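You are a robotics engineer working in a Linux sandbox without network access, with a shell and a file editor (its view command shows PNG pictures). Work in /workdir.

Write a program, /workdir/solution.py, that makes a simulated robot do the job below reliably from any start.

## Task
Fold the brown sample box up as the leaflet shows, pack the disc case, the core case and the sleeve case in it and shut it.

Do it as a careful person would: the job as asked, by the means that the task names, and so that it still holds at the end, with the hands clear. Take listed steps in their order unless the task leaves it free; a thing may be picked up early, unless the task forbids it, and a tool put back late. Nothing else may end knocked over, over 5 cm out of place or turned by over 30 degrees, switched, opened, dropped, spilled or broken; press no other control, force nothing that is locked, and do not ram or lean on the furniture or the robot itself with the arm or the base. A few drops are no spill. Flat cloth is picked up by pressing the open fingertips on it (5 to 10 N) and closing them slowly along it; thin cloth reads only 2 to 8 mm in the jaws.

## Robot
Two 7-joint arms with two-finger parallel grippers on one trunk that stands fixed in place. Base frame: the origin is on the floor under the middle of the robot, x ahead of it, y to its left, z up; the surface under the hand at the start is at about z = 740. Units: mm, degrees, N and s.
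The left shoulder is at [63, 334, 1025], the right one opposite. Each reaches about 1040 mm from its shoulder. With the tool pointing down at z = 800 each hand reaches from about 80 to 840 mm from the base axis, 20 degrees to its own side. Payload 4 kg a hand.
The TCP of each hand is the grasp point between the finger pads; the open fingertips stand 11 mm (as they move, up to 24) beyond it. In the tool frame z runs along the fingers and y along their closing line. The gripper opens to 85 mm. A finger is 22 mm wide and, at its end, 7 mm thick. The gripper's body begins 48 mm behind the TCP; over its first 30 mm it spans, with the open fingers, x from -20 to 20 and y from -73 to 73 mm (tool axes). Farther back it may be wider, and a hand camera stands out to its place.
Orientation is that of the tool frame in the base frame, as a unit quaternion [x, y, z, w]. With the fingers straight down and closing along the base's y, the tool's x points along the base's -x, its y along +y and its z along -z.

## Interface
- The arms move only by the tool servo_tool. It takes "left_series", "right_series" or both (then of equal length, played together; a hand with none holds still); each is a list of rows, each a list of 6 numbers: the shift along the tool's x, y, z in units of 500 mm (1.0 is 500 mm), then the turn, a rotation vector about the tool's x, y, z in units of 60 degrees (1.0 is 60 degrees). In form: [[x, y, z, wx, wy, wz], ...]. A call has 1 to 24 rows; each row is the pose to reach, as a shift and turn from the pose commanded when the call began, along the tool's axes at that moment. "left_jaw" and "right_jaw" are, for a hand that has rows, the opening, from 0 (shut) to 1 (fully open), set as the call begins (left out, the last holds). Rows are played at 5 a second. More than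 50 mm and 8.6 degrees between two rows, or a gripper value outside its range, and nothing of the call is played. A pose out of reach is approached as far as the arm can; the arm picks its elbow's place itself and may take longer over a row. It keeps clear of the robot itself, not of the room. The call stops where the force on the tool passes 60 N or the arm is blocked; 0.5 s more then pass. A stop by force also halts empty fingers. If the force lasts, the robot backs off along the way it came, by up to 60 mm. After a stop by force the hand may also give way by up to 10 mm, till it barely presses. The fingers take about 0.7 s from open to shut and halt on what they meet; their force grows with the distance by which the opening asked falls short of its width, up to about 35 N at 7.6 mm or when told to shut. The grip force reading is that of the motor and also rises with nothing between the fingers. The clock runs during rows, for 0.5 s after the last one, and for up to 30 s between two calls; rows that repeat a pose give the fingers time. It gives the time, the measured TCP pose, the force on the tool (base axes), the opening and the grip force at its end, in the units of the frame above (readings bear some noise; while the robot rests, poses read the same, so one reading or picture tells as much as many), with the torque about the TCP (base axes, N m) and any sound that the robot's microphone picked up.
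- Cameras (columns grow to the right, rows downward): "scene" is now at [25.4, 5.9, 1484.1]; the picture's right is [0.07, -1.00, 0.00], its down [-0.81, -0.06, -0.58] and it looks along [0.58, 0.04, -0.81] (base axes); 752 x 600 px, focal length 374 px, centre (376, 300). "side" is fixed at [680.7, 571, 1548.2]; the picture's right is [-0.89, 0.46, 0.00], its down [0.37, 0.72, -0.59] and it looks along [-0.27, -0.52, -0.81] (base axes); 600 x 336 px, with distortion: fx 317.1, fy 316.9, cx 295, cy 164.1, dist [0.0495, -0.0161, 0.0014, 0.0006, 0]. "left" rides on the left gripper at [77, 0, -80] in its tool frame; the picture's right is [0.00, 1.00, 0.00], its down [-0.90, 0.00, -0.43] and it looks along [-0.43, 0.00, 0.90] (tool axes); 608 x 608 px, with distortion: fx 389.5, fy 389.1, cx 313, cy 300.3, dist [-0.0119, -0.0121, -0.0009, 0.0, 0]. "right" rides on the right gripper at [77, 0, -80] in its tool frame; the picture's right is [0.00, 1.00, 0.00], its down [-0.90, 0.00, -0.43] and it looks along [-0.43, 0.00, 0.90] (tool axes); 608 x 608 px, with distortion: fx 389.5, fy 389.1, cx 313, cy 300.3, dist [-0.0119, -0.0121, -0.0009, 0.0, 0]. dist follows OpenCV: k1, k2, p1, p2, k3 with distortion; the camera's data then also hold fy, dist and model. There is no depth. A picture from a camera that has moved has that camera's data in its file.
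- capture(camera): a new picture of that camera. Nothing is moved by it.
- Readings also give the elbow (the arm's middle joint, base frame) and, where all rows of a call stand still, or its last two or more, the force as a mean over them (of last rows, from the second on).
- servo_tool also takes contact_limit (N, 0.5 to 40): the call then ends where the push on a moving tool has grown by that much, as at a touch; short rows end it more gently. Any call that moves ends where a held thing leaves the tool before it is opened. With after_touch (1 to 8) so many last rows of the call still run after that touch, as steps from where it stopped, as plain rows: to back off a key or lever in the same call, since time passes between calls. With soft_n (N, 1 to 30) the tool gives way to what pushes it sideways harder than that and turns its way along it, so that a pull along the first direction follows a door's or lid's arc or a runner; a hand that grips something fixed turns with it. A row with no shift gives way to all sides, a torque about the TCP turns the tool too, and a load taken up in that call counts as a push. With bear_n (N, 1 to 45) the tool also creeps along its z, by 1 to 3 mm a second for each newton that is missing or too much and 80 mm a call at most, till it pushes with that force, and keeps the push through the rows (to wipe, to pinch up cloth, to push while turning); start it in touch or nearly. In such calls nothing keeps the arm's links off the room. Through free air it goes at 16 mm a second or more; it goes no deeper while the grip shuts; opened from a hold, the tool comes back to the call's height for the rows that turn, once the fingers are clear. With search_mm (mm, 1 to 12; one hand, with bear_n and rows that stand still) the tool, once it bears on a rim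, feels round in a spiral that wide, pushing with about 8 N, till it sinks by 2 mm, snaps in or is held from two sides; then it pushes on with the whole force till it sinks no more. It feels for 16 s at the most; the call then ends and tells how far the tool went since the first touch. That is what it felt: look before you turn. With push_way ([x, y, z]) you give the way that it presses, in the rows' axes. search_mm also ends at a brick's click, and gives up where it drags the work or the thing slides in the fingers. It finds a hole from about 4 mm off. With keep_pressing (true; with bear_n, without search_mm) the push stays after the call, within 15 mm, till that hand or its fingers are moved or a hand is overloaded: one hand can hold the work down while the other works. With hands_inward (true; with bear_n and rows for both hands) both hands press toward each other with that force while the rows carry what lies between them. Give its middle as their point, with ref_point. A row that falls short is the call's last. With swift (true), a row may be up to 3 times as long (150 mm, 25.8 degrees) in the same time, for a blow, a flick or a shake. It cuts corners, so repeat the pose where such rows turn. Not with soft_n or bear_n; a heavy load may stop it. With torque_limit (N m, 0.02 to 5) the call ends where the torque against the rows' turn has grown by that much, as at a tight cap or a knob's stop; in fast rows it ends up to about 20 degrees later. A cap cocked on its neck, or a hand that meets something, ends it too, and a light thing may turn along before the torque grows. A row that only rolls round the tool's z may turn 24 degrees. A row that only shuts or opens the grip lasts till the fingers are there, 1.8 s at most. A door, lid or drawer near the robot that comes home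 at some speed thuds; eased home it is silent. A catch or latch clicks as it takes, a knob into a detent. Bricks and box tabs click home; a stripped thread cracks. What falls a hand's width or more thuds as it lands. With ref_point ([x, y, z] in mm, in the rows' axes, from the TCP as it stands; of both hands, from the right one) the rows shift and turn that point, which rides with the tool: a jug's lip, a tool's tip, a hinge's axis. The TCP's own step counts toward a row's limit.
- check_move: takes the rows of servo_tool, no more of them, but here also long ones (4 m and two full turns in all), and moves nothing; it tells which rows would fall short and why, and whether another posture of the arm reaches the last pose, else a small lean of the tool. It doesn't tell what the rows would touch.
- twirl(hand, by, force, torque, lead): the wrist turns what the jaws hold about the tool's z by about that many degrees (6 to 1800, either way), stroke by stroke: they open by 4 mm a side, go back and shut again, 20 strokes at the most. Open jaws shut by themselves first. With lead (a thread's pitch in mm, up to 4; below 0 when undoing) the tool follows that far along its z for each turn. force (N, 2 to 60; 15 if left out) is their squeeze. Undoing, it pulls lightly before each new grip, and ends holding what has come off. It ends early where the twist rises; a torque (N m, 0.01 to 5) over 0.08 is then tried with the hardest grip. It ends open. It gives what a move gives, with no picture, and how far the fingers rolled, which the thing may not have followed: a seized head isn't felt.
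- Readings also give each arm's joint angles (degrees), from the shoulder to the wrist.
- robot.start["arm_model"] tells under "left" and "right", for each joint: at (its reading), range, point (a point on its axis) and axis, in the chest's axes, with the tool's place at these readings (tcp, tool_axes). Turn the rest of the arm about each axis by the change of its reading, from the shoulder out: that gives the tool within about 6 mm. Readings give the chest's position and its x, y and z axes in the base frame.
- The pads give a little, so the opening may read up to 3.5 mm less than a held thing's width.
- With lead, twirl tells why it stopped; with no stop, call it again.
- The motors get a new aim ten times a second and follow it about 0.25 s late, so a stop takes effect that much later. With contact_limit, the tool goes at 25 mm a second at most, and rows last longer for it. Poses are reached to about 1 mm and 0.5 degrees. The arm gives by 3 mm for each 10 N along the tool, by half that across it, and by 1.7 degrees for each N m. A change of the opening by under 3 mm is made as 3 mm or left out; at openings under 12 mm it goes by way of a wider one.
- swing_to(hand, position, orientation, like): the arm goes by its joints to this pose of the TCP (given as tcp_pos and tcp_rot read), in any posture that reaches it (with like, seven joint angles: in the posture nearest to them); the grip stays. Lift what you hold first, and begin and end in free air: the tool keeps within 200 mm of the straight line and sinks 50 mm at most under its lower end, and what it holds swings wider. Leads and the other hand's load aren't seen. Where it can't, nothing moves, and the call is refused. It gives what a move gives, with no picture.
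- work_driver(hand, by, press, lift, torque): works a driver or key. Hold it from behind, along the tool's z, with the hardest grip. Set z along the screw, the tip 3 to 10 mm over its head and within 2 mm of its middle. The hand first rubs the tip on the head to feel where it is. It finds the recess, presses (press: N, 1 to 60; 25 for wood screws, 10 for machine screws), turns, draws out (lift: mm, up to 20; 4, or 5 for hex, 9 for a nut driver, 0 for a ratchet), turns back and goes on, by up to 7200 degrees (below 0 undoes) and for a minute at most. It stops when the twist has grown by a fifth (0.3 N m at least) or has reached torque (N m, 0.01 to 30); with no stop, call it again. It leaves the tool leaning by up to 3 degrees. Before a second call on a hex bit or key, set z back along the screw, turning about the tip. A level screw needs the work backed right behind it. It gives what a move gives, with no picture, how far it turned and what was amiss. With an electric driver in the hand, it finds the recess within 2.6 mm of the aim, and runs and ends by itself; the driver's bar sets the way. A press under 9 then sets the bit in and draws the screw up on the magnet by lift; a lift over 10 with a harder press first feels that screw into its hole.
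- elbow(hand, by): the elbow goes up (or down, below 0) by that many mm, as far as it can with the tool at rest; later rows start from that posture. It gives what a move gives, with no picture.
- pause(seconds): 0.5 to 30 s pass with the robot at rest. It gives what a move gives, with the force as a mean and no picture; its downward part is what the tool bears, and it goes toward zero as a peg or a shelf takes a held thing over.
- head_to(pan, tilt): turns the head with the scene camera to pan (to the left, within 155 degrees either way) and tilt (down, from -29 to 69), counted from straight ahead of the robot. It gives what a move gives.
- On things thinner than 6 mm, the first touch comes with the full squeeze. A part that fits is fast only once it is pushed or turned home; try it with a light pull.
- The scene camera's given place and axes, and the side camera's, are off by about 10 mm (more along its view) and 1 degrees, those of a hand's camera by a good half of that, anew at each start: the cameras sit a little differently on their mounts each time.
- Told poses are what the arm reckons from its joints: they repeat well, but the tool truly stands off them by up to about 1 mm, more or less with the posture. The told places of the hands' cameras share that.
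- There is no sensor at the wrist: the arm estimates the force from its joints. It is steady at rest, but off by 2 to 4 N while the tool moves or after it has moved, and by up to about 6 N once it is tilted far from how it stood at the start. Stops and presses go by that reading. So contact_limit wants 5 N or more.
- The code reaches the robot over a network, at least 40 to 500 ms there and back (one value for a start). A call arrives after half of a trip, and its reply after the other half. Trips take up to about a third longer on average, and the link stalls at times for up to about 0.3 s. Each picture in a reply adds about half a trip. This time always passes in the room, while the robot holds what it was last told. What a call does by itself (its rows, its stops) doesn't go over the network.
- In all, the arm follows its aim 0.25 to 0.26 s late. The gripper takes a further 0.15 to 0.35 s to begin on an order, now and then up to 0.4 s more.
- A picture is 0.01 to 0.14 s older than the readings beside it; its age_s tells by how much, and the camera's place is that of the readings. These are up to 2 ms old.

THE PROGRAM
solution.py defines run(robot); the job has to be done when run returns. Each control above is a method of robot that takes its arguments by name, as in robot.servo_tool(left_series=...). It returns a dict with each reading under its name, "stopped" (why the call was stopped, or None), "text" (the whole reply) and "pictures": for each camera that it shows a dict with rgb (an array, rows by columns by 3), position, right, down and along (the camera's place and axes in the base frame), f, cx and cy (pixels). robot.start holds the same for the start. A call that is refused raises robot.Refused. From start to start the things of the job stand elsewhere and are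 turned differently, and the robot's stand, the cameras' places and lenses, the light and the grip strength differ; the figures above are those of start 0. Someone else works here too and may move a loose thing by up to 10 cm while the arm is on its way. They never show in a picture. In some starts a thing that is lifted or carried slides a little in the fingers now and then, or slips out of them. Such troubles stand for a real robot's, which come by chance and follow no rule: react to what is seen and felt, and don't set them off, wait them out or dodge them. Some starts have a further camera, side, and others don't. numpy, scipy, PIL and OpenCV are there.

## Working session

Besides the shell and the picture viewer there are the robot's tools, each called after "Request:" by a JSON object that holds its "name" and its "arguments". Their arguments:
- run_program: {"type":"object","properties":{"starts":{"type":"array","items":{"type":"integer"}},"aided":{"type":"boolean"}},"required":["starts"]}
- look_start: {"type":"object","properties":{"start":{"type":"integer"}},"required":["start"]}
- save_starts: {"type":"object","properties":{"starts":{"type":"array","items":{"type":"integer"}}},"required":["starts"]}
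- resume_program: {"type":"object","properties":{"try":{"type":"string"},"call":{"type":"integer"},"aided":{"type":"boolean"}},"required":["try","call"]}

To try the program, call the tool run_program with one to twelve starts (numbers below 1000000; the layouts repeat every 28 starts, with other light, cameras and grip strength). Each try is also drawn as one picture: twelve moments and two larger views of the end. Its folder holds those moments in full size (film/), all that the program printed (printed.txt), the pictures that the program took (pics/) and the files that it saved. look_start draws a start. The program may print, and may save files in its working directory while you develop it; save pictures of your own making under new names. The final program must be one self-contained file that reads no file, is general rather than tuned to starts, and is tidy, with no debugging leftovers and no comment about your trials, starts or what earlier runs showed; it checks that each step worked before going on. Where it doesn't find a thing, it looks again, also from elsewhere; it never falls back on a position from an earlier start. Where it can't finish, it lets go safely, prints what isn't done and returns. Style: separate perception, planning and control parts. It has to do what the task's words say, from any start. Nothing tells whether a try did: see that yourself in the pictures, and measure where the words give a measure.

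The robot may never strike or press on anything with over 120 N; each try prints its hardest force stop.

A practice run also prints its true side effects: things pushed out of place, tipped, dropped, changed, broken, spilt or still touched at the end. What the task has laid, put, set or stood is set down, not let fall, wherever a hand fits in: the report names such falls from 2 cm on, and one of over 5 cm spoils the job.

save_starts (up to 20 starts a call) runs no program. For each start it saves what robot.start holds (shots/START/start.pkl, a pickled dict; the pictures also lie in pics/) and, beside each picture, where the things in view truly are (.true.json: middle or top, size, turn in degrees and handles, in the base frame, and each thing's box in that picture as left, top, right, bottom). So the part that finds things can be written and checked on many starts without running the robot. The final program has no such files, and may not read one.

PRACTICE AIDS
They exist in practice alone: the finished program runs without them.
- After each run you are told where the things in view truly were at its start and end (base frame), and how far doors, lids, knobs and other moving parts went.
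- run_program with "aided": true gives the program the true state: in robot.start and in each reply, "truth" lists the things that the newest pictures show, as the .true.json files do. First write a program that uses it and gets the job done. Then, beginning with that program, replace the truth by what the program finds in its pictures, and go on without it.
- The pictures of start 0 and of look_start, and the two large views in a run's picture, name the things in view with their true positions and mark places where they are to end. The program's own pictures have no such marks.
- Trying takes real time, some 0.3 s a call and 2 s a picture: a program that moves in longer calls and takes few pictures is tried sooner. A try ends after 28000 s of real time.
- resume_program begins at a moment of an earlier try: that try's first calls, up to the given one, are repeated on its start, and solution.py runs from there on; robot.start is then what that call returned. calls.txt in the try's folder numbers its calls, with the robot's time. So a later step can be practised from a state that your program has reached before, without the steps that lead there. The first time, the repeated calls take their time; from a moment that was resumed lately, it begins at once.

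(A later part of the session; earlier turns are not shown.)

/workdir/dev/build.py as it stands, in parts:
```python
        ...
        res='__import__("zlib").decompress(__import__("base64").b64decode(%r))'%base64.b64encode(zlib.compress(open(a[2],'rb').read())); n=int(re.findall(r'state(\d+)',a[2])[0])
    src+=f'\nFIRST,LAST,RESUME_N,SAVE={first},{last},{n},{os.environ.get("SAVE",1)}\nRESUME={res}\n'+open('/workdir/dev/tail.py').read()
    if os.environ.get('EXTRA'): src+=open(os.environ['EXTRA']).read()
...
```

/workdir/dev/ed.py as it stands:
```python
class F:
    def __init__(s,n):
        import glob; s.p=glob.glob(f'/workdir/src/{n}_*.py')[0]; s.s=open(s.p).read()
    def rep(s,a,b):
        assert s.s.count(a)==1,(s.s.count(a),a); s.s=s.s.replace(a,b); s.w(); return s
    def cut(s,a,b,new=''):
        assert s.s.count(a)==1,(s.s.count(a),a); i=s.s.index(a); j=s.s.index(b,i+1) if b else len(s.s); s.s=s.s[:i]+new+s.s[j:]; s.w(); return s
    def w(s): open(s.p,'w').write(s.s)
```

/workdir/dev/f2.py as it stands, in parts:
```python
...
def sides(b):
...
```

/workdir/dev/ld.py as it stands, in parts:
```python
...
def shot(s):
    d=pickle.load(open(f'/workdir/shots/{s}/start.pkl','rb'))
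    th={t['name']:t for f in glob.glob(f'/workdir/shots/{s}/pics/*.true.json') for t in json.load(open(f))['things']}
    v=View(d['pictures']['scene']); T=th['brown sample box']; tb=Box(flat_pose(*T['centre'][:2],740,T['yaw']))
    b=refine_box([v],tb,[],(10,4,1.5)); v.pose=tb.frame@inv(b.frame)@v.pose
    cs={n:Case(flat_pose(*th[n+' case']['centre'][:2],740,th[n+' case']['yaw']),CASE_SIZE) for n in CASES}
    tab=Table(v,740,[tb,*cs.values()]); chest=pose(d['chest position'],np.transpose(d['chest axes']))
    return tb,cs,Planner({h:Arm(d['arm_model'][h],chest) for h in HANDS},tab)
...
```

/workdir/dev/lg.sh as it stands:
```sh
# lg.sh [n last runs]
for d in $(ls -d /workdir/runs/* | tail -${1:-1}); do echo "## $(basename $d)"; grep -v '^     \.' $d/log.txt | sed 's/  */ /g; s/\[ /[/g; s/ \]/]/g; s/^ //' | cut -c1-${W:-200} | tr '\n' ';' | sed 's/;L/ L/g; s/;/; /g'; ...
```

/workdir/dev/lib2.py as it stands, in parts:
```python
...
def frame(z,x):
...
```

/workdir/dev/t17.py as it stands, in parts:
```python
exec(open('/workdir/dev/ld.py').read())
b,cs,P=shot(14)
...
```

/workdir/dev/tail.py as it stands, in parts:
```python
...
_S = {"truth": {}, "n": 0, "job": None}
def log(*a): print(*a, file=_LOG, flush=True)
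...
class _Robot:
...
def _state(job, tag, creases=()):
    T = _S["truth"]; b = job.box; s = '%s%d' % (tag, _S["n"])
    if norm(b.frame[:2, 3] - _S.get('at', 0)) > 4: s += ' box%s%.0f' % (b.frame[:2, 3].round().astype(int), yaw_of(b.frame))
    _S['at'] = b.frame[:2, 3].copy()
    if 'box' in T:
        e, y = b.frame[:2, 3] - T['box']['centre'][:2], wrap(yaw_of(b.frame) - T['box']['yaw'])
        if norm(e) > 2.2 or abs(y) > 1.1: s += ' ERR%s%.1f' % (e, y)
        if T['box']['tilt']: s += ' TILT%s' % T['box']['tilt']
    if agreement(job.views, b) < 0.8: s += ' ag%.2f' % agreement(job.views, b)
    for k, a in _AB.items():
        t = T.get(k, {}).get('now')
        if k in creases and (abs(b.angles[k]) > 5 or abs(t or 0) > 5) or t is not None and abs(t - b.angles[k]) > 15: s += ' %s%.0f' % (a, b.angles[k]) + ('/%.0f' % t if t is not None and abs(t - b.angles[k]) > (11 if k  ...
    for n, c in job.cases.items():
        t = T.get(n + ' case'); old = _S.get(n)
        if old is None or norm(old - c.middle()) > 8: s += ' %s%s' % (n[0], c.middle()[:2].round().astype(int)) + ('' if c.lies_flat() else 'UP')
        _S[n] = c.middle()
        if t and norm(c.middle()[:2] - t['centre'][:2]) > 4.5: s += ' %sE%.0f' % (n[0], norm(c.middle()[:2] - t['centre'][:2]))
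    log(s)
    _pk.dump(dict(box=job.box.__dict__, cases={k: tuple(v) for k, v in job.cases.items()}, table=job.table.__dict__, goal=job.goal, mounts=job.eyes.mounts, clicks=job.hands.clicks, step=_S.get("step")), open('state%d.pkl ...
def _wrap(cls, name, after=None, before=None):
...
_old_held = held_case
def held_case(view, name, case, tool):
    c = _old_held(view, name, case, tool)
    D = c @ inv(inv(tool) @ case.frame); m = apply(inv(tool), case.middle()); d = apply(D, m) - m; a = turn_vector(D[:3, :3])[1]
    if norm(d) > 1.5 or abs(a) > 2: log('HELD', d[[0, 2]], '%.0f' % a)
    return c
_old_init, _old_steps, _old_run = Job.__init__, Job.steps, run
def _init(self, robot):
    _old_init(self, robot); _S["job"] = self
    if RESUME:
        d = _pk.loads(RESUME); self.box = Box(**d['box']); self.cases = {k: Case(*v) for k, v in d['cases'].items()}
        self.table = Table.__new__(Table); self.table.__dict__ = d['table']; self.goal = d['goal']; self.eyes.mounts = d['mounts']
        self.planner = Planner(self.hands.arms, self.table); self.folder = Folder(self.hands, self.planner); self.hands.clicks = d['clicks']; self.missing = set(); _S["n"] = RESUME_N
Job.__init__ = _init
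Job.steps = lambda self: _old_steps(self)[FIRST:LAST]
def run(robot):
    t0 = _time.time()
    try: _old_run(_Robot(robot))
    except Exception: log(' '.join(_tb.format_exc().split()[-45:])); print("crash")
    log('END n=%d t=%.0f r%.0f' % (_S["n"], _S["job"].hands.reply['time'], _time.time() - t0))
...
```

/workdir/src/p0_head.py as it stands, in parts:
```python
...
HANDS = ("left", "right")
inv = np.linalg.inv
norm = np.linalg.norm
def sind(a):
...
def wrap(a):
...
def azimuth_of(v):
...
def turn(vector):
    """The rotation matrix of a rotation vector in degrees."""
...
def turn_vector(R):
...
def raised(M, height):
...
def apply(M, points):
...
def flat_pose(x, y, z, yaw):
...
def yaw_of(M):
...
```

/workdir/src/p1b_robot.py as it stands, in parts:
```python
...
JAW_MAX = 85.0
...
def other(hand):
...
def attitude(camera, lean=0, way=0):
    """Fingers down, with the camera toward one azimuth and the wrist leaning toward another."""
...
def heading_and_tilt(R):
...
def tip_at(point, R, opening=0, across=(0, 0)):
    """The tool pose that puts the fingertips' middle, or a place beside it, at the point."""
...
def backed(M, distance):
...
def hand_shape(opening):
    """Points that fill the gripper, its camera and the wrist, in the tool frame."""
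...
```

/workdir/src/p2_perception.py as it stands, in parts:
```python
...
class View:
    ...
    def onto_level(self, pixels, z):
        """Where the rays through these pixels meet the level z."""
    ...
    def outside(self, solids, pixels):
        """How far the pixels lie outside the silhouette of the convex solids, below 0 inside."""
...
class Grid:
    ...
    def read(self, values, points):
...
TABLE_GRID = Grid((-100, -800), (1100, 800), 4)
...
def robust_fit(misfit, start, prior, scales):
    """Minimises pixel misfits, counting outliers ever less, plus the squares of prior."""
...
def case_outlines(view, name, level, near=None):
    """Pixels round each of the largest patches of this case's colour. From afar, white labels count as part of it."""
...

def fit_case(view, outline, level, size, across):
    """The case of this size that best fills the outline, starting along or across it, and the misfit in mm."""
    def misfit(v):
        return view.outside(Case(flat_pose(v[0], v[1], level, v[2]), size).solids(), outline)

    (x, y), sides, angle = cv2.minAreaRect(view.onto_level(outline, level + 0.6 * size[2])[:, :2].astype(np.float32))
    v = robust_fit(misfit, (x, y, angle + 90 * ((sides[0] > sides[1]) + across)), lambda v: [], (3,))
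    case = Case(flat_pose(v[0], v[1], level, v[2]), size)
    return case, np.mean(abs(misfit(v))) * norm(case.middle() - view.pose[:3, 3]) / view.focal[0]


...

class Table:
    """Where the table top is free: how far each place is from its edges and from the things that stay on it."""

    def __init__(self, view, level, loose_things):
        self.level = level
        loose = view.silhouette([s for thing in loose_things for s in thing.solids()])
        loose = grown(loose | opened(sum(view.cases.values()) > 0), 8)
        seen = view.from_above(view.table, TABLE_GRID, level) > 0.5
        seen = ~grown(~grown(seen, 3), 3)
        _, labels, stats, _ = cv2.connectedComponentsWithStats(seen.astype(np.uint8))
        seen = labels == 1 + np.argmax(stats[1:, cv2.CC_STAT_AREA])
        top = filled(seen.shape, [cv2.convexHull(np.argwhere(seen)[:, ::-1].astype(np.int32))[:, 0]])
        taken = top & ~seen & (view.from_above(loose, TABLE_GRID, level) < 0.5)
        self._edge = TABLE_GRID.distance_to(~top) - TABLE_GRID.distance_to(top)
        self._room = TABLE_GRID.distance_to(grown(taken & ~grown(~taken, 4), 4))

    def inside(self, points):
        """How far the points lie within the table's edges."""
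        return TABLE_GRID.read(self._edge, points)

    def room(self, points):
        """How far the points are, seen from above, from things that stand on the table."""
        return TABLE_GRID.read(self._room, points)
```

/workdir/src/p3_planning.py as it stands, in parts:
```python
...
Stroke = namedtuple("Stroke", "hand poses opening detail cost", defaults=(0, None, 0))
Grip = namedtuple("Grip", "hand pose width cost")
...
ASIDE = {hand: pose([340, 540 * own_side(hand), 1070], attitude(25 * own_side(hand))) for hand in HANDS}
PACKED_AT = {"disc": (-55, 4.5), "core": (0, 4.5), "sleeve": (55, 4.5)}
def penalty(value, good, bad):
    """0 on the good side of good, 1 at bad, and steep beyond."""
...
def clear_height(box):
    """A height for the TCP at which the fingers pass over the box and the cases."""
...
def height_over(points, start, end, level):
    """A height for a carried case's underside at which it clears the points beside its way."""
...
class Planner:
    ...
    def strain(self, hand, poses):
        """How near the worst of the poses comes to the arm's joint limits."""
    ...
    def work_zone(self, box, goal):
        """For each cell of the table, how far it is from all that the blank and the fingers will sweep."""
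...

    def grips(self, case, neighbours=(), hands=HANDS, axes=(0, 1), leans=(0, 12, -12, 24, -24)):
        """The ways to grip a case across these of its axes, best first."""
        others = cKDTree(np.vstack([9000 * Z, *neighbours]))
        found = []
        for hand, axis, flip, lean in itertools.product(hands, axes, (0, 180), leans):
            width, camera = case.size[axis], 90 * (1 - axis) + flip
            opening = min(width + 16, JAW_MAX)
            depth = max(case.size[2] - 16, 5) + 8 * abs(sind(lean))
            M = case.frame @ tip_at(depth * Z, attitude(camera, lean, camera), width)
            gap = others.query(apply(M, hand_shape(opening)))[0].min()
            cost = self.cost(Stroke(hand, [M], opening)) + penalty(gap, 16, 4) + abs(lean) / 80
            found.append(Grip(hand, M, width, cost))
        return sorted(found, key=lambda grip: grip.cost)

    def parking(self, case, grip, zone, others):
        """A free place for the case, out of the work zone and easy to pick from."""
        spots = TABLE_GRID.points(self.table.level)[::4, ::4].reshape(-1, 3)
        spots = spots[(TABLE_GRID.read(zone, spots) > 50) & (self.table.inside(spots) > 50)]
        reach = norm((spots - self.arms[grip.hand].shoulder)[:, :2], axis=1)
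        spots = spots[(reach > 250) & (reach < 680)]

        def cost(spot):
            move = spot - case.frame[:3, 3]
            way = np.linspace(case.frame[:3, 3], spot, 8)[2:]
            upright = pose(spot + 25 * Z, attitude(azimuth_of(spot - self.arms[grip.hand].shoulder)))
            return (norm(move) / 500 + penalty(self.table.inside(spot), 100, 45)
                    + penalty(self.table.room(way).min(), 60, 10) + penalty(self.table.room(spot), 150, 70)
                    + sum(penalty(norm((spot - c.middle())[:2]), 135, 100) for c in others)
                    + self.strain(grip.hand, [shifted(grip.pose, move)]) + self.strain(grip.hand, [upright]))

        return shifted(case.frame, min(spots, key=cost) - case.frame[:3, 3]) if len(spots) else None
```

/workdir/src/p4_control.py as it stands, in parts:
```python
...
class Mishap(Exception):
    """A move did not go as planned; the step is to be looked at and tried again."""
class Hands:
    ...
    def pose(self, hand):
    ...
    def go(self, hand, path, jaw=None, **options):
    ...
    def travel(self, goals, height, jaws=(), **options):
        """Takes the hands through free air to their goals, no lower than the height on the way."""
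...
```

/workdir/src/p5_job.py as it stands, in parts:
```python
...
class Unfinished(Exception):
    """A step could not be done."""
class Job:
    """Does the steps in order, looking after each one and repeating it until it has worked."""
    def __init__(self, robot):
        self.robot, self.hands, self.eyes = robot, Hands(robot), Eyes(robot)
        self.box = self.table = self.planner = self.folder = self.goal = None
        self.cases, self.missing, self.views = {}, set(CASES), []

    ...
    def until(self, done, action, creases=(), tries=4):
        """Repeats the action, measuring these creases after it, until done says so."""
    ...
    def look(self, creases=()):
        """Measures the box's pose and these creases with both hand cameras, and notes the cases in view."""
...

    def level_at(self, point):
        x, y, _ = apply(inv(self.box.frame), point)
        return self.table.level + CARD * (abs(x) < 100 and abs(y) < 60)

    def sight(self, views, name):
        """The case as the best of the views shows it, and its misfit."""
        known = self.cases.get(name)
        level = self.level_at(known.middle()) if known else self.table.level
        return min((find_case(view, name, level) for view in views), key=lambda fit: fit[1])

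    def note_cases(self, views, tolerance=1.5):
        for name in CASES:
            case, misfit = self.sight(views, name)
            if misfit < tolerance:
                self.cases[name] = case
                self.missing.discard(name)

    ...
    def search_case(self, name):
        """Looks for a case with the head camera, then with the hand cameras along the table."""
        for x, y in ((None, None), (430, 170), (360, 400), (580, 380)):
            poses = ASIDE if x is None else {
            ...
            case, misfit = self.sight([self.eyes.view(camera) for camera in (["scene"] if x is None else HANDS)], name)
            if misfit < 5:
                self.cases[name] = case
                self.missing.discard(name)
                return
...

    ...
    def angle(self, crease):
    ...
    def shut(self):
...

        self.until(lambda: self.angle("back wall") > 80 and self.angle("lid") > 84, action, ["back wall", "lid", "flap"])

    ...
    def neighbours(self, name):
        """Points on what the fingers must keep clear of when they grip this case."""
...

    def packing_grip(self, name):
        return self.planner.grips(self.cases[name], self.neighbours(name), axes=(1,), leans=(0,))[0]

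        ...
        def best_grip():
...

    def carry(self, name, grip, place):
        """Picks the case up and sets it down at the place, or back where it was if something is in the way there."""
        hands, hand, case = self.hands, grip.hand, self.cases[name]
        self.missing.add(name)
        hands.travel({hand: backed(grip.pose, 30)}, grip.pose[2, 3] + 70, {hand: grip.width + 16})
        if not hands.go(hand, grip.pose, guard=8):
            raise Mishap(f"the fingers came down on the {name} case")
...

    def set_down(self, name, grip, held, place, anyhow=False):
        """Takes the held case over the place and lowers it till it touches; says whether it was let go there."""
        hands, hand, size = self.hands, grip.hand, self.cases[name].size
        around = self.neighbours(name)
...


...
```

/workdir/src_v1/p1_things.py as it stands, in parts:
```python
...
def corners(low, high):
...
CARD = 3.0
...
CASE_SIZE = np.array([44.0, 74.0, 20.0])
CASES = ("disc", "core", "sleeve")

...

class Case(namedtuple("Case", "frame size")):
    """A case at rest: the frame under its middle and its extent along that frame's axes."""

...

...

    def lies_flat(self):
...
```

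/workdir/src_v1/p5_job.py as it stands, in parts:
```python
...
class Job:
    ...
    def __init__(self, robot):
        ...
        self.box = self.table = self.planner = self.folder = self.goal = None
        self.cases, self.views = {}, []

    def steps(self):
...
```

```bash
cd /workdir; W=130 bash dev/lg.sh 8
```

```text
## 055_start19
goal [430. 55. 739.8] 180; S13 box[463 -90]-111 d[394 185] c[556 141] s[396 -312]; >carry disc l44 L27 d[397 303]; >carry core l44 L41 c[620 239]; >l:LS L55 LS69/86; >slide; l c0.2 L64 box[430 56]-180 LS86; >r:RS L80 RS85; >l:5; >l:5 L95 RS80 LS81 RF82 LF82; >r:5; >r:5 L110 RS78 LS82 RB86 LB82; >l:IN L124 IN80; >close_front; !140 press/_seat_tabs CLICK L148 FW89 IN99; >l:RW L164 RW98; >r:LW L180 LW96; >r:FL L193 FL54; >r:LW L207 BW22; >raise_back L217 BW40; >carry disc l74; HELD [0. 0.] 6 L231 d[485 51]; >carry core l74 L245 c[430 52]; >carry sleeve r74 L259 s[375 51]; >close_lid L277 BW87 LID91 FL65/85; END n=278 t=622 r370; 
## 055_start20
goal [390. 55. 740.2] 176; S13 box[395 122]-85 d[435 339] c[556 345] s[377 -147]; >carry disc l44 L27 d[411 368]; >carry core l44 L41 c[556 368]; >carry sleeve l44 L56 s[268 -272]; >l:LS L70 LS81; >slide; l c0.2 L79 box[390 54]177 LS86; >r:RS L95 RS85; >l:0; >l:5; SWING r L113 RS82 LS82 RF82 LF82; >r:5; >r:5 L129 RS79 LS80 RB84 LB82; >l:IN L143 IN80; >close_front; !155 close_front/action stop 3 (left): HTL; !160 press/_seat_tabs CLICK L168 FW90 IN99; >l:RW L184 RW98; >r:LW c1.5,0.0,0.0 L200 LW96; >r:FL L213 FL55; >r:LW L225 BW14 LID6; >raise_back L236 BW40 LID11; >carry disc l74 L250 d[446 44]; >carry core l74 L264 c[389 47]; >carry sleeve l74 L278 s[335 52]; >close_lid L297 BW89 LID91 FL89; END n=298 t=671 r370; 
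## 055_start22
goal [430. 55. 740.3] 180; S13 box[365 -102]-81 d[670 225] dE11 c[404 115] s[439 -335]; >carry core l44 L27 dE11 c[399 303]; >r:RS L41 RS71/86 dE11; >slide; l c0.2 L50 box[429 53]180 RS86 dE11; >l:LS L66 LS85 dE11; >l:5; >l:5 L81 RS80 LS81 RF82 LF82 dE11 sE5; >r:5; >r:5 L96 RS78 LS80 RB84 LB82 dE11; >l:IN L110 IN82 dE11; >close_front; !126 press/_seat_tabs CLICK L133 FW89 IN99 dE11 sE5; >l:RW L149 RW98 dE11; >r:LW L165 LW96 dE11 sE5; >r:FL L178 FL53 dE11 sE5; >r:LW L191 BW22 dE11; >raise_back L201 BW44 dE11 sE5; >carry disc l74; HELD [-0. 6.1] -0 L215 d[482 43] sE5; >carry core l74 L229 c[426 44]; >carry sleeve r74 L244 s[374 47]; >close_lid L262 BW88 LID91 FL89; END n=263 t=659 r359; 
## 055_start23
goal [430. 55. 739.8] 180; S13 box[562 8]-171 d[420 299] c[296 107] s[397 -282]; >carry disc l44 L27 d[426 321]; >carry core l44 L41 c[556 287]; >l:RS L57 RS86; >slide; l c0.0 L66 box[431 55]180 RS86; >l:LS L82 LS85; >l:5; >l:5 L97 RS80 LS81 RF82 LF82; >r:5; >r:5 L112 RS79 LS82 RB85 LB82; >l:IN L126 IN80; >close_front; !142 press/_seat_tabs CLICK L150 box[426 56]-180 FW89 IN99; >l:RW L166 RW100; >r:LW L182 LW96; >r:FL L195 FL54; >r:LW L209 BW22; >raise_back L219 BW43; >carry disc l74 L233 d[482 51]; >carry core l74 L247 c[426 51]; >carry sleeve r74 L261 s[371 50]; >close_lid L279 BW89 LID91 FL89; END n=280 t=716 r381; 
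## 055_start24
goal [430. 55. 740.] 180; S13 box[562 11]149 d[329 203] c[545 278] s[445 -281]; >carry disc r44 L29 d[316 289]; >carry sleeve r44 L43 s[427 -305]; >l:RS L57 RS85; >slide; l c0.1 L66 box[429 54]180 RS86; >carry core l44 L80 c[542 288]; >l:LS L96 LS86; >l:5; >l:5 L111 RS79 LS81 RF82 LF82; >r:5; >r:5 L126 RS79 LS82 RB85 LB82; >l:IN L140 IN81; >close_front; !156 press/_seat_tabs CLICK L164 box[419 54]180 FW89 IN99; >l:RW L180 RW99; >r:LW L196 LW96; >r:FL L209 FL54; >r:LW L222 BW21; >raise_back L232 BW43; >carry disc r74 L246 d[474 48]; >carry core l74 L260 c[418 48]; >carry sleeve r74 L274 s[365 48]; >close_lid L292 BW90 LID91 FL89; END n=293 t=690 r403; 
## 055_start25
goal [430. 55. 740.2] 180; S13 box[552 -39]15 d[556 295] c[406 297] s[457 -368]; >carry core l44 L27 c[395 303]; >r:LS L41 LS86; >slide; r c0.5 L51 box[429 54]180 LS86; >r:RS L67 RS87; >l:5; >l:5 L82 RS81 LS82 RF82 LF82; >r:5; >r:5 L97 RS80 LS82 RB83 LB82; >l:IN L111 IN81; >close_front; !127 press/_seat_tabs CLICK L134 FW90 IN99; >l:RW L150 RW98; >r:LW L166 LW96; >r:FL L179 FL54; >r:LW L192 BW16 LID11; >raise_back L202 BW42 LID11; >carry disc l74 L216 d[484 45]; >carry core l74 L230 c[428 46]; >carry sleeve r74 L245 s[374 48]; >close_lid L263 ag0.80 BW88 LID95 FL63/85 dE5 cE5; END n=264 t=640 r371; 
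## 055_start27
goal [430. 55. 740.] 180; S13 box[415 -117]-28 d[394 169] c[455 274] s[387 -377]; >carry disc l44; HELD [0. 6.] 0 L27 d[364 368]; >carry core l44 L41 c[493 302]; >r:RS L55 RS78/85; >slide; l c0.4 L65 box[430 54]180 RS85; >l:LS L81 LS85; >l:5; >l:5 L96 RS79 LS81 RF82 LF82; >r:5; >r:5 L111 RS78 LS81 RB86 LB83; >l:IN L125 IN82; >close_front; !141 press/_seat_tabs CLICK L148 FW88 IN99; >l:RW L164 RW99; >r:LW L180 LW96; >r:FL L193 FL51; >r:LW L205 BW20; >raise_back L215 BW42 LID7; >carry disc l74; HELD [0. 0.] 6 L229 d[485 45]; >carry core l74; HELD [0. 0.] 6 L243 c[428 47]; >carry sleeve r74 L258 s[374 49]; >close_lid L276 BW89 LID91 FL65/85; END n=277 t=717 r383; 
## 055_start5
goal [465. 55. 740.1] 180; S13 box[525 -65]108 d[462 170] c[557 273] s[490 -304]; >carry disc l44 L27 d[427 305]; >carry core l44 L41 c[570 289]; >r:LS L55 LS74/85; >slide; r c0.2 L64 box[464 55]-180 LS84; >r:RS L80 RS85; >l:5; >l:5 L95 RS78 LS79 RF82 LF82; >r:5; >r:5 L110 RS79 LS79 RB84 LB82; >l:IN L124 IN79; >close_front; !140 press/_seat_tabs CLICK L148 FW90 IN99; >l:RW L164 RW99; >r:LW L180 LW96; >r:FL L193 FL55; >r:LW L206 BW18 LID4; >raise_back L216 BW38 LID12; >carry disc l74 L230 d[520 49]; >carry core l74 L245 c[465 50]; >carry sleeve r74 L259 s[410 50]; >close_lid L277 BW87 LID91 FL89; END n=278 t=616 r367; 
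```

View /workdir/runs/055_start25/film.png

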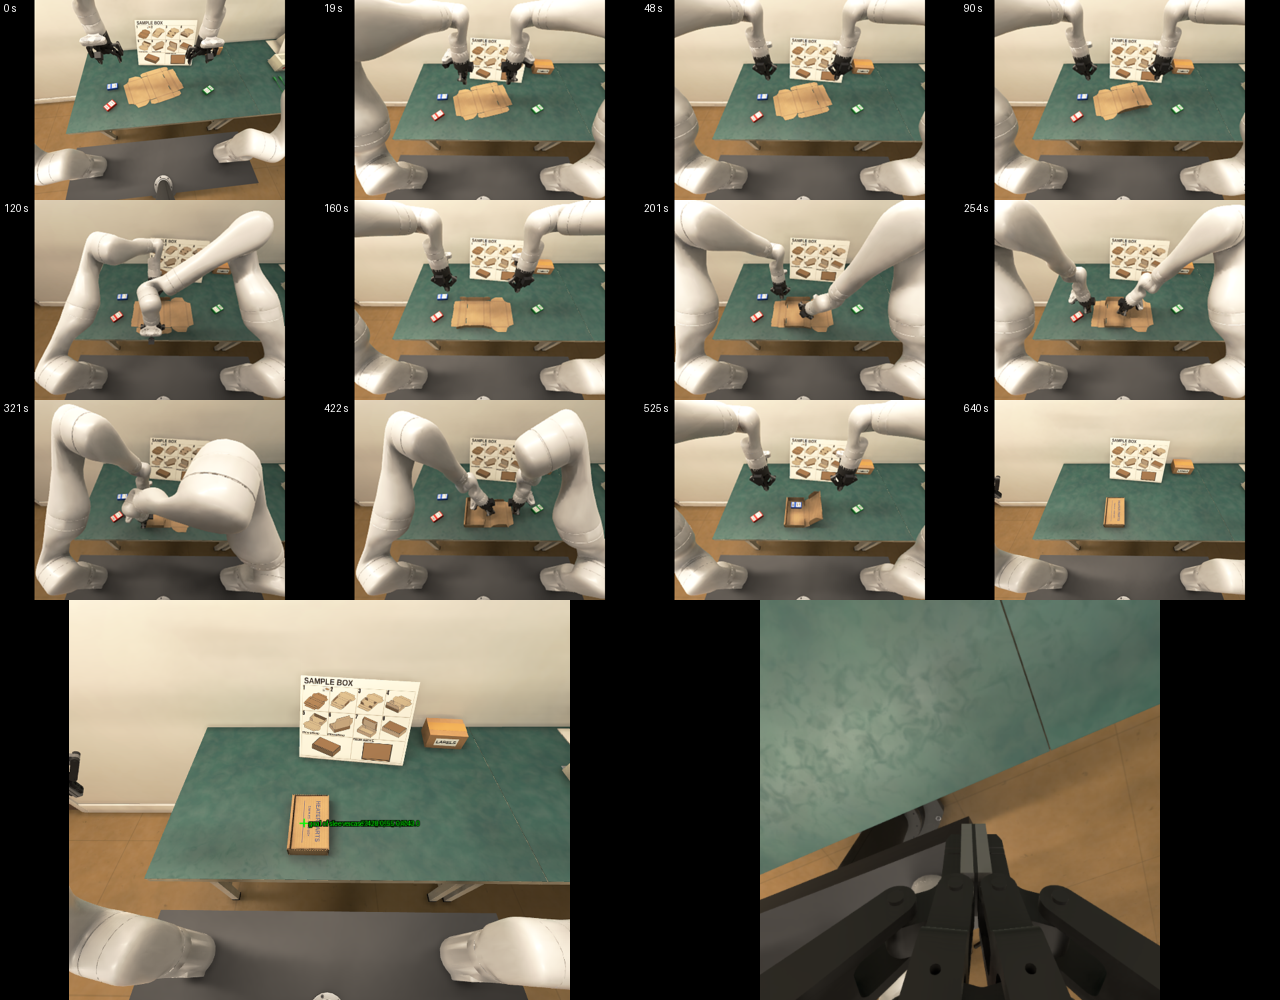

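View /workdir/start0/pics/000_scene.png

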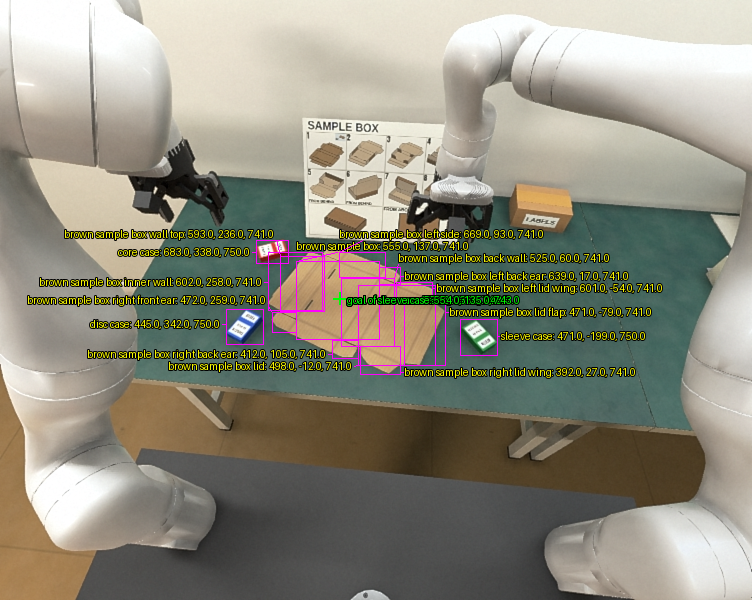

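```bash
cd /workdir; cp -r src src_v2; python3 dev/build.py final
```

```text
1761 lines
```

Request:
{"name": "run_program", "arguments": {"starts": [1006,1024]}}

```text
start 1006: the program ran to its end; ended at 646 s after 280 calls; force stops 0; side effects: none; picture: runs/056_start1006/film.png
truly, at the start (base frame, mm): brown sample box middle [442.0, -42.0, 741.0], turned -84.0 degrees; disc case middle [516.0, 255.0, 750.0], turned -74.0 degrees; brown sample box inside top [444.0, -42.0, 743.0], turned -84.0 degrees; core case middle [458.0, 419.0, 750.0], turned 169.0 degrees; sleeve case middle [307.0, -285.0, 750.0], turned -147.0 degrees; brown sample box right back ear middle [536.0, -155.0, 741.0], turned to 0.0 degrees (shut 90.0, open 0.0); brown sample box right side middle [455.0, -163.0, 741.0], turned to 0.0 degrees (shut 90.0, open 0.0); brown sample box right lid wing middle [615.0, -136.0, 741.0], turned to 0.0 degrees (shut 90.0, open 0.0); brown sample box right front ear middle [372.0, -172.0, 741.0], turned to -0.0 degrees (shut 90.0, open 0.0); brown sample box back wall middle [524.0, -33.0, 741.0], turned to -0.0 degrees (shut 90.0, open 0.0); brown sample box lid middle [601.0, -25.0, 741.0], turned to -0.0 degrees (shut 90.0, open 0.0); brown sample box front wall middle [360.0, -51.0, 741.0], turned to -0.0 degrees (shut 90.0, open 0.0); brown sample box wall top middle [337.0, -53.0, 741.0], turned to -0.0 degrees (shut 90.0, open 0.0); brown sample box lid flap middle [673.0, -18.0, 741.0], turned to 0.0 degrees (shut 90.0, open 0.0); brown sample box inner wall middle [313.0, -56.0, 741.0], turned to 0.0 degrees (shut 90.0, open 0.0); brown sample box left back ear middle [511.0, 88.0, 741.0], turned to 0.0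 degrees (shut 90.0, open 0.0)
truly, at the end (base frame, mm): brown sample box middle [432.0, 57.0, 741.0], turned -180.0 degrees; disc case middle [487.0, 52.0, 753.0], turned 0.0 degrees; brown sample box inside top [432.0, 55.0, 743.0], turned -180.0 degrees; core case middle [433.0, 51.0, 753.0], turned -179.0 degrees; sleeve case middle [379.0, 51.0, 753.0], turned 0.0 degrees
truly, parts that move: brown sample box right back ear turns from 90 (shut) to 0 (open) degrees: 0 at the start, -22.7 to 161.5 on the way, 90.9 at the end; brown sample box right side turns from 90 (shut) to 0 (open) degrees: 0 at the start, 0 to 144 on the way, 89.3 at the end; brown sample box right lid wing turns from 90 (shut) to 0 (open) degrees: 0 at the start, 0 to 172 on the way, 96.5 at the end; brown sample box right front ear turns from 90 (shut) to 0 (open) degrees: -0 at the start, -22.7 to 157.9 on the way, 89.5 at the end; brown sample box back wall turns from 90 (shut) to 0 (open) degrees: -0 at the start, -0.3 to 90.6 on the way, 88.2 at the end; brown sample box lid turns from 90 (shut) to 0 (open) degrees: -0 at the start, -0.1 to 93.6 on the way, 93.6 at the end; brown sample box front wall turns from 90 (shut) to 0 (open) degrees: -0 at the start, -0.1 to 90.6 on the way, 89.5 at the end; brown sample box wall top turns from 90 (shut) to 0 (open) degrees: -0 at the start, -0 to 88.7 on the way, 76 at the end
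The box is folded, packed and shut.

start 1024: the program ran to its end; ended at 721 s after 294 calls; force stops 0; side effects: none; picture: runs/056_start1024/film.png
truly, at the start (base frame, mm): brown sample box middle [382.0, -20.0, 741.0], turned 164.0 degrees; disc case middle [292.0, 299.0, 750.0], turned 129.0 degrees; brown sample box inside top [381.0, -21.0, 743.0], turned 164.0 degrees; core case middle [474.0, 217.0, 750.0], turned 109.0 degrees; sleeve case middle [370.0, -326.0, 750.0], turned -88.0 degrees; brown sample box left lid wing middle [446.0, -206.0, 741.0], turned to 0.0 degrees (shut 90.0, open 0.0); brown sample box left back ear middle [477.0, -131.0, 741.0], turned to 0.0 degrees (shut 90.0, open 0.0); brown sample box lid middle [339.0, -173.0, 741.0], turned to -0.0 degrees (shut 90.0, open 0.0); brown sample box back wall middle [359.0, -99.0, 741.0], turned to -0.0 degrees (shut 90.0, open 0.0); brown sample box lid flap middle [319.0, -243.0, 741.0], turned to 0.0 degrees (shut 90.0, open 0.0); brown sample box left side middle [499.0, -53.0, 741.0], turned to 0.0 degrees (shut 90.0, open 0.0); brown sample box inner wall middle [417.0, 105.0, 741.0], turned to 0.0 degrees (shut 90.0, open 0.0); brown sample box wall top middle [411.0, 82.0, 741.0], turned to -0.0 degrees (shut 90.0, open 0.0); brown sample box right lid wing middle [230.0, -145.0, 741.0], turned to 0.0 degrees (shut 90.0, open 0.0); leaflet middle [693.0, 65.0, 873.0], turned -77.0 degrees; brown sample box front wall middle [404.0, 59.0, 741.0], turned to -0.0 degrees (shut 90.0, open 0.0)
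truly, at the end (base frame, mm): brown sample box middle [358.0, 22.0, 741.0], turned 179.0 degrees; disc case middle [413.0, 15.0, 753.0], turned 0.0 degrees; brown sample box inside top [358.0, 20.0, 743.0], turned 179.0 degrees; core case middle [359.0, 16.0, 753.0], turned -1.0 degrees; sleeve case middle [303.0, 17.0, 753.0], turned 180.0 degrees
truly, parts that move: brown sample box left lid wing turns from 90 (shut) to 0 (open) degrees: 0 at the start, 0 to 172 on the way, 96.2 at the end; brown sample box left back ear turns from 90 (shut) to 0 (open) degrees: 0 at the start, -24.5 to 159.7 on the way, 89.4 at the end; brown sample box lid turns from 90 (shut) to 0 (open) degrees: -0 at the start, -0.1 to 93.8 on the way, 93.8 at the end; brown sample box back wall turns from 90 (shut) to 0 (open) degrees: -0 at the start, -0.3 to 90.6 on the way, 88.6 at the end; brown sample box lid flap turns from 90 (shut) to 0 (open) degrees: 0 at the start, 0 to 99.7 on the way, 86 at the end; brown sample box left side turns from 90 (shut) to 0 (open) degrees: 0 at the start, 0 to 144.7 on the way, 89.4 at the end; brown sample box inner wall turns from 90 (shut) to 0 (open) degrees: 0 at the start, 0 to 133.8 on the way, 99.5 at the end; brown sample box wall top turns from 90 (shut) to 0 (open) degrees: -0 at the start, -0 to 88 on the way, 79.3 at the end
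The box is folded, packed and shut.
```

```bash
cd /workdir; python3 - <<'E'
exec(open('/workdir/dev/ed.py').read())
p=F('p1')
p.cut('class Case(','','''class Case:
    """A case, by the frame in the middle of its underside, with y along its length."""

    def __init__(self, frame):
        self.frame = frame

    def solids(self):
        return [apply(self.frame, CASE_CORNERS)]

    def middle(self):
        return apply(self.frame, CASE_SIZE[2] / 2 * Z)

    def tilt(self):
        return np.degrees(np.arccos(min(self.frame[2, 2], 1)))

    def laid_at(self, point):
        """The frame that the case has if it is laid flat at the point without being turned."""
        return flat_pose(*point, heading_and_tilt(self.frame[:3, :3] * [1, -1, -1])[0])


''')
p.rep('''CASES = (''','''CASE_CORNERS = corners(CASE_SIZE * [-0.5, -0.5, 0], CASE_SIZE * [0.5, 0.5, 1])
CASES = (''')
p=F('p2')
p.cut('def fit_case(','class Table:','''def case_misfit(view, case, outline):
    """How far the outline lies from the case's silhouette, in mm."""
    return np.mean(abs(view.outside(case.solids(), outline))) * norm(case.middle() - view.pose[:3, 3]) / view.focal[0]


def find_case(view, name, level):
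    """The case as it lies flat on the level, and its misfit; (None, inf) if it is not in view."""
    def case_of(v):
        return Case(flat_pose(v[0], v[1], level, v[2]))

    fits = [(None, np.inf)]
    for outline in case_outlines(view, name, level):
        (x, y), sides, angle = cv2.minAreaRect(view.onto_level(outline, level + 12)[:, :2].astype(np.float32))
        start = (x, y, angle + 90 * (sides[0] > sides[1]))
        case = case_of(robust_fit(lambda v: view.outside(case_of(v).solids(), outline), start, lambda v: [], (3,)))
        fits.append((case, case_misfit(view, case, outline)))
    return min(fits, key=lambda fit: fit[1])


def find_tipped_case(views, name, guess):
    """The case in whatever attitude fits views of it from several sides, and its misfit."""
    seen = [(view, outline[::2]) for view in views
            for outline in itertools.islice(case_outlines(view, name, guess.frame[2, 3], guess.middle()), 1)]
    if len(seen) < 2:
        return None, np.inf

    def fitted(R):
        def case_of(v):
            axes = turn(v[3:]) @ R
            return Case(pose(v[:3], axes * [1, -1, -1] if axes[2, 2] < 0 else axes) @ pose(-CASE_SIZE[2] / 2 * Z))

        def misfit(v):
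            return np.concatenate([view.outside(case_of(v).solids(), outline) for view, outline in seen])

        case = case_of(robust_fit(misfit, [*guess.middle(), 0, 0, 0], lambda v: [], (12, 2)))
        return case, np.mean([case_misfit(view, case, outline) for view, outline in seen])

    tips = [0 * X, 40 * X, -40 * X, 50 * Y, -50 * Y]
    return min((fitted(turn(yaw * Z) @ turn(tip)) for yaw in range(0, 180, 45) for tip in tips), key=lambda fit: fit[1])


def held_case(view, name, held, tool):
    """The case's frame in the tool's as it is seen between the fingers, where it may have slid or tipped from held."""
    middle = Case(held).middle()

    def slid(v):
        return pose(middle + v[0] * X + v[1] * Z, turn(v[2] * Y)) @ pose(-middle) @ held

    def misfit(v):
        return view.outside(Case(tool @ slid(v)).solids(), outline)

    for outline in case_outlines(view, name, (tool @ held)[2, 3], apply(tool, middle)):
        slide = robust_fit(misfit, np.zeros(3), lambda v: v * 0.3, (20, 3))
        if np.mean(abs(misfit(slide))) < 7:
            return slid(slide * (abs(slide) > [3, 4, 6]))
    return held


''')
p=F('p3')
p.cut('    def grips(','    def parking(','''    def grip(self, case, neighbours, axes=(0, 1), leans=(0, 12, -12, 24, -24, 45, -45)):
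        """The best way to grip a case across one of these of its axes, such that it can be laid flat."""
        others, flat = cKDTree(np.vstack([9000 * Z, neighbours])), case.laid_at([0, 0, self.table.level])
        found = []
        for hand, axis, flip, lean in itertools.product(HANDS, axes, (0, 180), leans):
            width, camera = CASE_SIZE[axis], 90 * (1 - axis) + flip
            opening = min(width + 16, JAW_MAX)
            on_case = tip_at((5 + 8 * abs(sind(lean))) * Z, attitude(camera, lean, camera), width)
            M, shape = case.frame @ on_case, apply(on_case, hand_shape(opening))
            gap = others.query(apply(case.frame, shape))[0].min()
            lowest = min(apply(frame, shape)[:, 2].min() for frame in (case.frame, flat)) - self.table.level
            cost = self.cost(Stroke(hand, [M], opening)) + penalty(gap, 16, 4) + penalty(lowest, 2, 0)
            found.append(Grip(hand, M, width, cost + abs(lean) / 80 + 1 + M[2, 2]))
        return min(found, key=lambda grip: grip.cost)

''')
p.cut('''        def cost(spot):
            move''','','''        def cost(spot):
            way = np.linspace(case.frame[:3, 3], spot, 8)
            placing = case.laid_at(spot) @ inv(case.frame) @ grip.pose
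            upright = pose(spot + 25 * Z, attitude(azimuth_of(spot - self.arms[grip.hand].shoulder)))
            return (norm(spot - way[0]) / 500 + penalty(self.table.inside(spot), 100, 45)
                    + penalty(self.table.room(way[2:]).min(), 60, 10) + penalty(self.table.room(spot), 150, 70)
                    + sum(penalty(norm((spot - c.middle())[:2]), 135, 100) for c in others)
                    + self.strain(grip.hand, [placing]) + self.strain(grip.hand, [upright]))

        return case.laid_at(min(spots, key=cost)) if len(spots) else None


''')
p=F('p5')
p.rep("self.cases, self.missing, self.views = {}, set(CASES), []","self.cases, self.views = {}, []\n        self.missing, self.laid = set(CASES), set()")
p.rep('''            if misfit < 5:
                self.cases[name] = case''','''            if misfit < 6:
                self.cases[name] = case''')
p.rep('''        self.until(lambda: self.angle("back wall") > 80 and''','''        for name in CASES:
            self.pack(name)
        self.until(lambda: self.angle("back wall") > 80 and''')
p.cut('    def packing_grip(','    def carry(','''    def any_grip(self, name):
        return self.planner.grip(self.cases[name], self.neighbours(name))

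    def packing_grip(self, name):
        """An upright grip on the case's ends, which leaves room for its neighbours in the box; None if there is none."""
        grip = self.planner.grip(self.cases[name], self.neighbours(name), axes=(1,), leans=(0,))
        return grip if grip.cost < 1.2 else None

    def clear_work_zone(self):
        """Moves the cases that lie in the way to free places."""
        def in_the_way(name):
            zone = self.planner.work_zone(self.box, self.goal)
            return TABLE_GRID.read(zone, self.cases[name].solids()[0]).min() < 4

        for name in CASES:
            self.until(lambda: not in_the_way(name), lambda: self.park(name, self.find_grip(name, self.any_grip)))

    def park(self, name, grip):
        zone = self.planner.work_zone(self.box, self.goal)
        place = self.planner.parking(self.cases[name], grip, zone, [c for n, c in self.cases.items() if n != name])
        if place is None:
            raise Unfinished(f"there is no room for the {name} case")
        self.carry(name, grip, place)

    def is_packed(self, name):
        x, y, _ = apply(inv(self.box.frame), self.cases[name].middle()) - [*PACKED_AT[name], 0]
        askew = wrap(2 * yaw_of(inv(self.box.frame) @ self.cases[name].frame)) / 2
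        return name in self.laid and abs(x) < 8 and abs(y) < 8 and abs(askew) < 12

    def pack(self, name):
        """Lays a case in its place in the box; one that is hard to get at is first moved to a free place."""
        def action():
            grip = self.find_grip(name, lambda _: self.packing_grip(name) or self.any_grip(name))
            if not self.packing_grip(name):
                return self.park(name, grip)
            places = [self.box.frame @ flat_pose(*PACKED_AT[name], CARD, yaw) for yaw in (0, 180)]
            held = inv(self.cases[name].frame) @ grip.pose
            self.carry(name, grip, min(places, key=lambda place: self.planner.strain(grip.hand, [place @ held])))

        self.until(lambda: self.is_packed(name), action, tries=7)

    def find_grip(self, name, best_grip):
        """Brings a hand over the case, looks at it from there, and returns the grip for where it truly lies."""
        for _ in range(5):
            grip, expected = best_grip(name), self.cases[name]
            hand, idle = grip.hand, other(grip.hand)
            over = pose(grip.pose[:3, 3] + 115 * Z, grip.pose[:3, :3])
            self.hands.travel({hand: over, idle: ASIDE[idle]}, clear_height(self.box), {hand: grip.width + 16})
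            view = self.eyes.view(hand)
            case, misfit = self.sight([view], name)
            if misfit > 0.9:
                case, misfit = find_tipped_case([view, *self.side_views(hand)], name, case or expected)
            if misfit > 2.5:
                self.search_case(name)
                continue
            self.cases[name] = case
            fresh = best_grip(name)
            if norm(case.middle() - expected.middle()) < 30 and fresh.hand == hand:
                return fresh
        raise Mishap(f"the {name} case could not be made out")

    def side_views(self, hand):
        """Views of what lies under the hand from either side of it."""
        here, views = self.hands.aim[hand], []
        for shift in (-60, 60):
            self.hands.go(hand, raised(here @ pose([-25, shift, 0]), 45), 0, rest=3)
            views.append(self.eyes.view(hand))
        self.hands.go(hand, raised(here, 45))
        return views

''')
p.rep('''        self.missing.add(name)
''','''        self.missing.add(name)
        self.laid.discard(name)
''')
p.rep('''        hands.travel({hand: backed(grip.pose, 30)}, grip.pose[2, 3] + 70, {hand: grip.width + 16})
''','''        hands.travel({hand: backed(grip.pose, 45)}, grip.pose[2, 3] + 100, {hand: grip.width + 16})
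''')
p.cut('''        hands, hand, size = self.hands''','''

def run(''','''        hands, hand, around = self.hands, grip.hand, self.neighbours(name)
        case, goal = Case(hands.pose(hand) @ held), place @ inv(held)
        lift = height_over(around, case.middle(), place[:3, 3], self.table.level) + 35 * sind(case.tilt()) - place[2, 3]
        hover = height_over(around, place[:3, 3], place[:3, 3], self.table.level) - place[2, 3]
        hands.travel({hand: raised(goal, hover)}, goal[2, 3] + lift, step=30, carrying=True)
        if hands.opening(hand) < grip.width - 5:
            raise Mishap(f"the {name} case slipped out")
        goal = place @ inv(held_case(self.eyes.view(hand), name, held, hands.pose(hand)))
        hands.go(hand, raised(goal, hover), carrying=True)
        hands.go(hand, raised(goal, -3), guard=7, carrying=True)
        if hands.pose(hand)[2, 3] > goal[2, 3] + 11 and not anyhow:
            return False
        hands.grip(hand, grip.width + 5)
        hands.go(hand, raised(hands.aim[hand], max(hover, 30)), step=15)
        self.cases[name] = Case(place)
        self.missing.discard(name)
        self.laid.add(name)
        return True
''')
p.rep('''        known = self.cases.get(name)
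        level = self.level_at(known.middle()) if known else self.table.level
        return min((find_case(view, name, level) for view in views), key=lambda fit: fit[1])
''','''        fits = [find_case(view, name, self.table.level) for view in views]
        fits = [find_case(view, name, self.table.level + CARD) if case and self.over_base(case) else (case, misfit)
                for view, (case, misfit) in zip(views, fits)]
        return min(fits, key=lambda fit: fit[1])
''')
p.cut('    def level_at(','    def sight(','''    def over_base(self, case):
        x, y, _ = apply(inv(self.box.frame), case.middle())
        return abs(x) < 100 and abs(y) < 60

''')
s=open('/workdir/dev/tail.py').read()
s=s.replace("('' if c.lies_flat() else 'UP')","('' if c.tilt() < 1 else 'T%.0f' % c.tilt())").replace("{k: tuple(v) for k, v in job.cases.items()}","{k: (v.frame,) for k, v in job.cases.items()}").replace("{k: Case(*v) for k, v in d['cases'].items()}","{k: Case(v[0]) for k, v in d['cases'].items()}").replace("self.missing = set();","self.missing = set(); self.laid = set(CASES);")
i=s.index('def held_case'); j=s.index('_old_init,')
s=s[:i]+'''def held_case(view, name, held, tool):
    c = _old_held(view, name, held, tool)
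    D = c @ inv(held); m = Case(held).middle(); d = apply(D, m) - m; a = turn_vector(D[:3, :3])[1]
    if norm(d) > 1.5 or abs(a) > 2: log('HELD', d[[0, 2]], '%.0f' % a)
    return c
_old_tipped = find_tipped_case
def find_tipped_case(views, name, guess):
    c, e = _old_tipped(views, name, guess); t = _S['truth'].get(name + ' case', {})
    log('TIP', *(['m%.1f T%.0f/%s' % (e, c.tilt(), t.get('tilt')), 'E', c.middle() - t.get('centre', 0)] if c else []))
    return c, e
'''+s[j:]
open('/workdir/dev/tail.py','w').write(s)
s=open('/workdir/dev/ld.py').read().replace("Case(*v)","Case(v[0])").replace("['yaw']),CASE_SIZE)","['yaw']))"); open('/workdir/dev/ld.py','w').write(s)
E
cat > dev/e9.py <<'E'

def run(robot):
    job = Job(_Robot(robot)); h = job.hands; name = NAME
    try:
      for x, y, yaw in DROPS:
        grip = job.find_grip(name, lambda _: job.packing_grip(name) or job.any_grip(name)); hand = grip.hand
        h.travel({hand: backed(grip.pose, 30)}, grip.pose[2, 3] + 70, {hand: grip.width + 16}); h.go(hand, grip.pose); h.grip(hand, grip.width - 7)
        held = inv(h.pose(hand)) @ job.cases[name].frame
        goal = min([job.box.frame @ flat_pose(x, y, 63 + 60 * (y > 90), yaw + a) @ inv(held) for a in (0, 180)], key=lambda M: job.planner.strain(hand, [M]))
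        h.travel({hand: goal}, goal[2, 3]); h.grip(hand, 85); job.missing.add(name); job.laid.discard(name); h.go(hand, raised(goal, 50))
        job.eyes.view(hand); t = _S['truth'].get(name + ' case', {}); log('\nDROP', x, y, yaw, apply(inv(job.box.frame), t.get('centre', Z)).round(), t.get('tilt'))
        job.look(); job.pack(name); job.pack('disc'); log('OK')
    except Exception: log(' '.join(_tb.format_exc().split()[-25:]))
E
(cat dev/e9.py; echo "NAME='core'; DROPS=[(0,-45,0),(-30,0,0),(-55,0,10),(20,-52,80),(0,-78,20),(92,0,10)]") > dev/e9x.py; EXTRA=dev/e9x.py python3 dev/build.py 0 0 runs/055_start25/state216.pkl
```

```text
1927 lines
```

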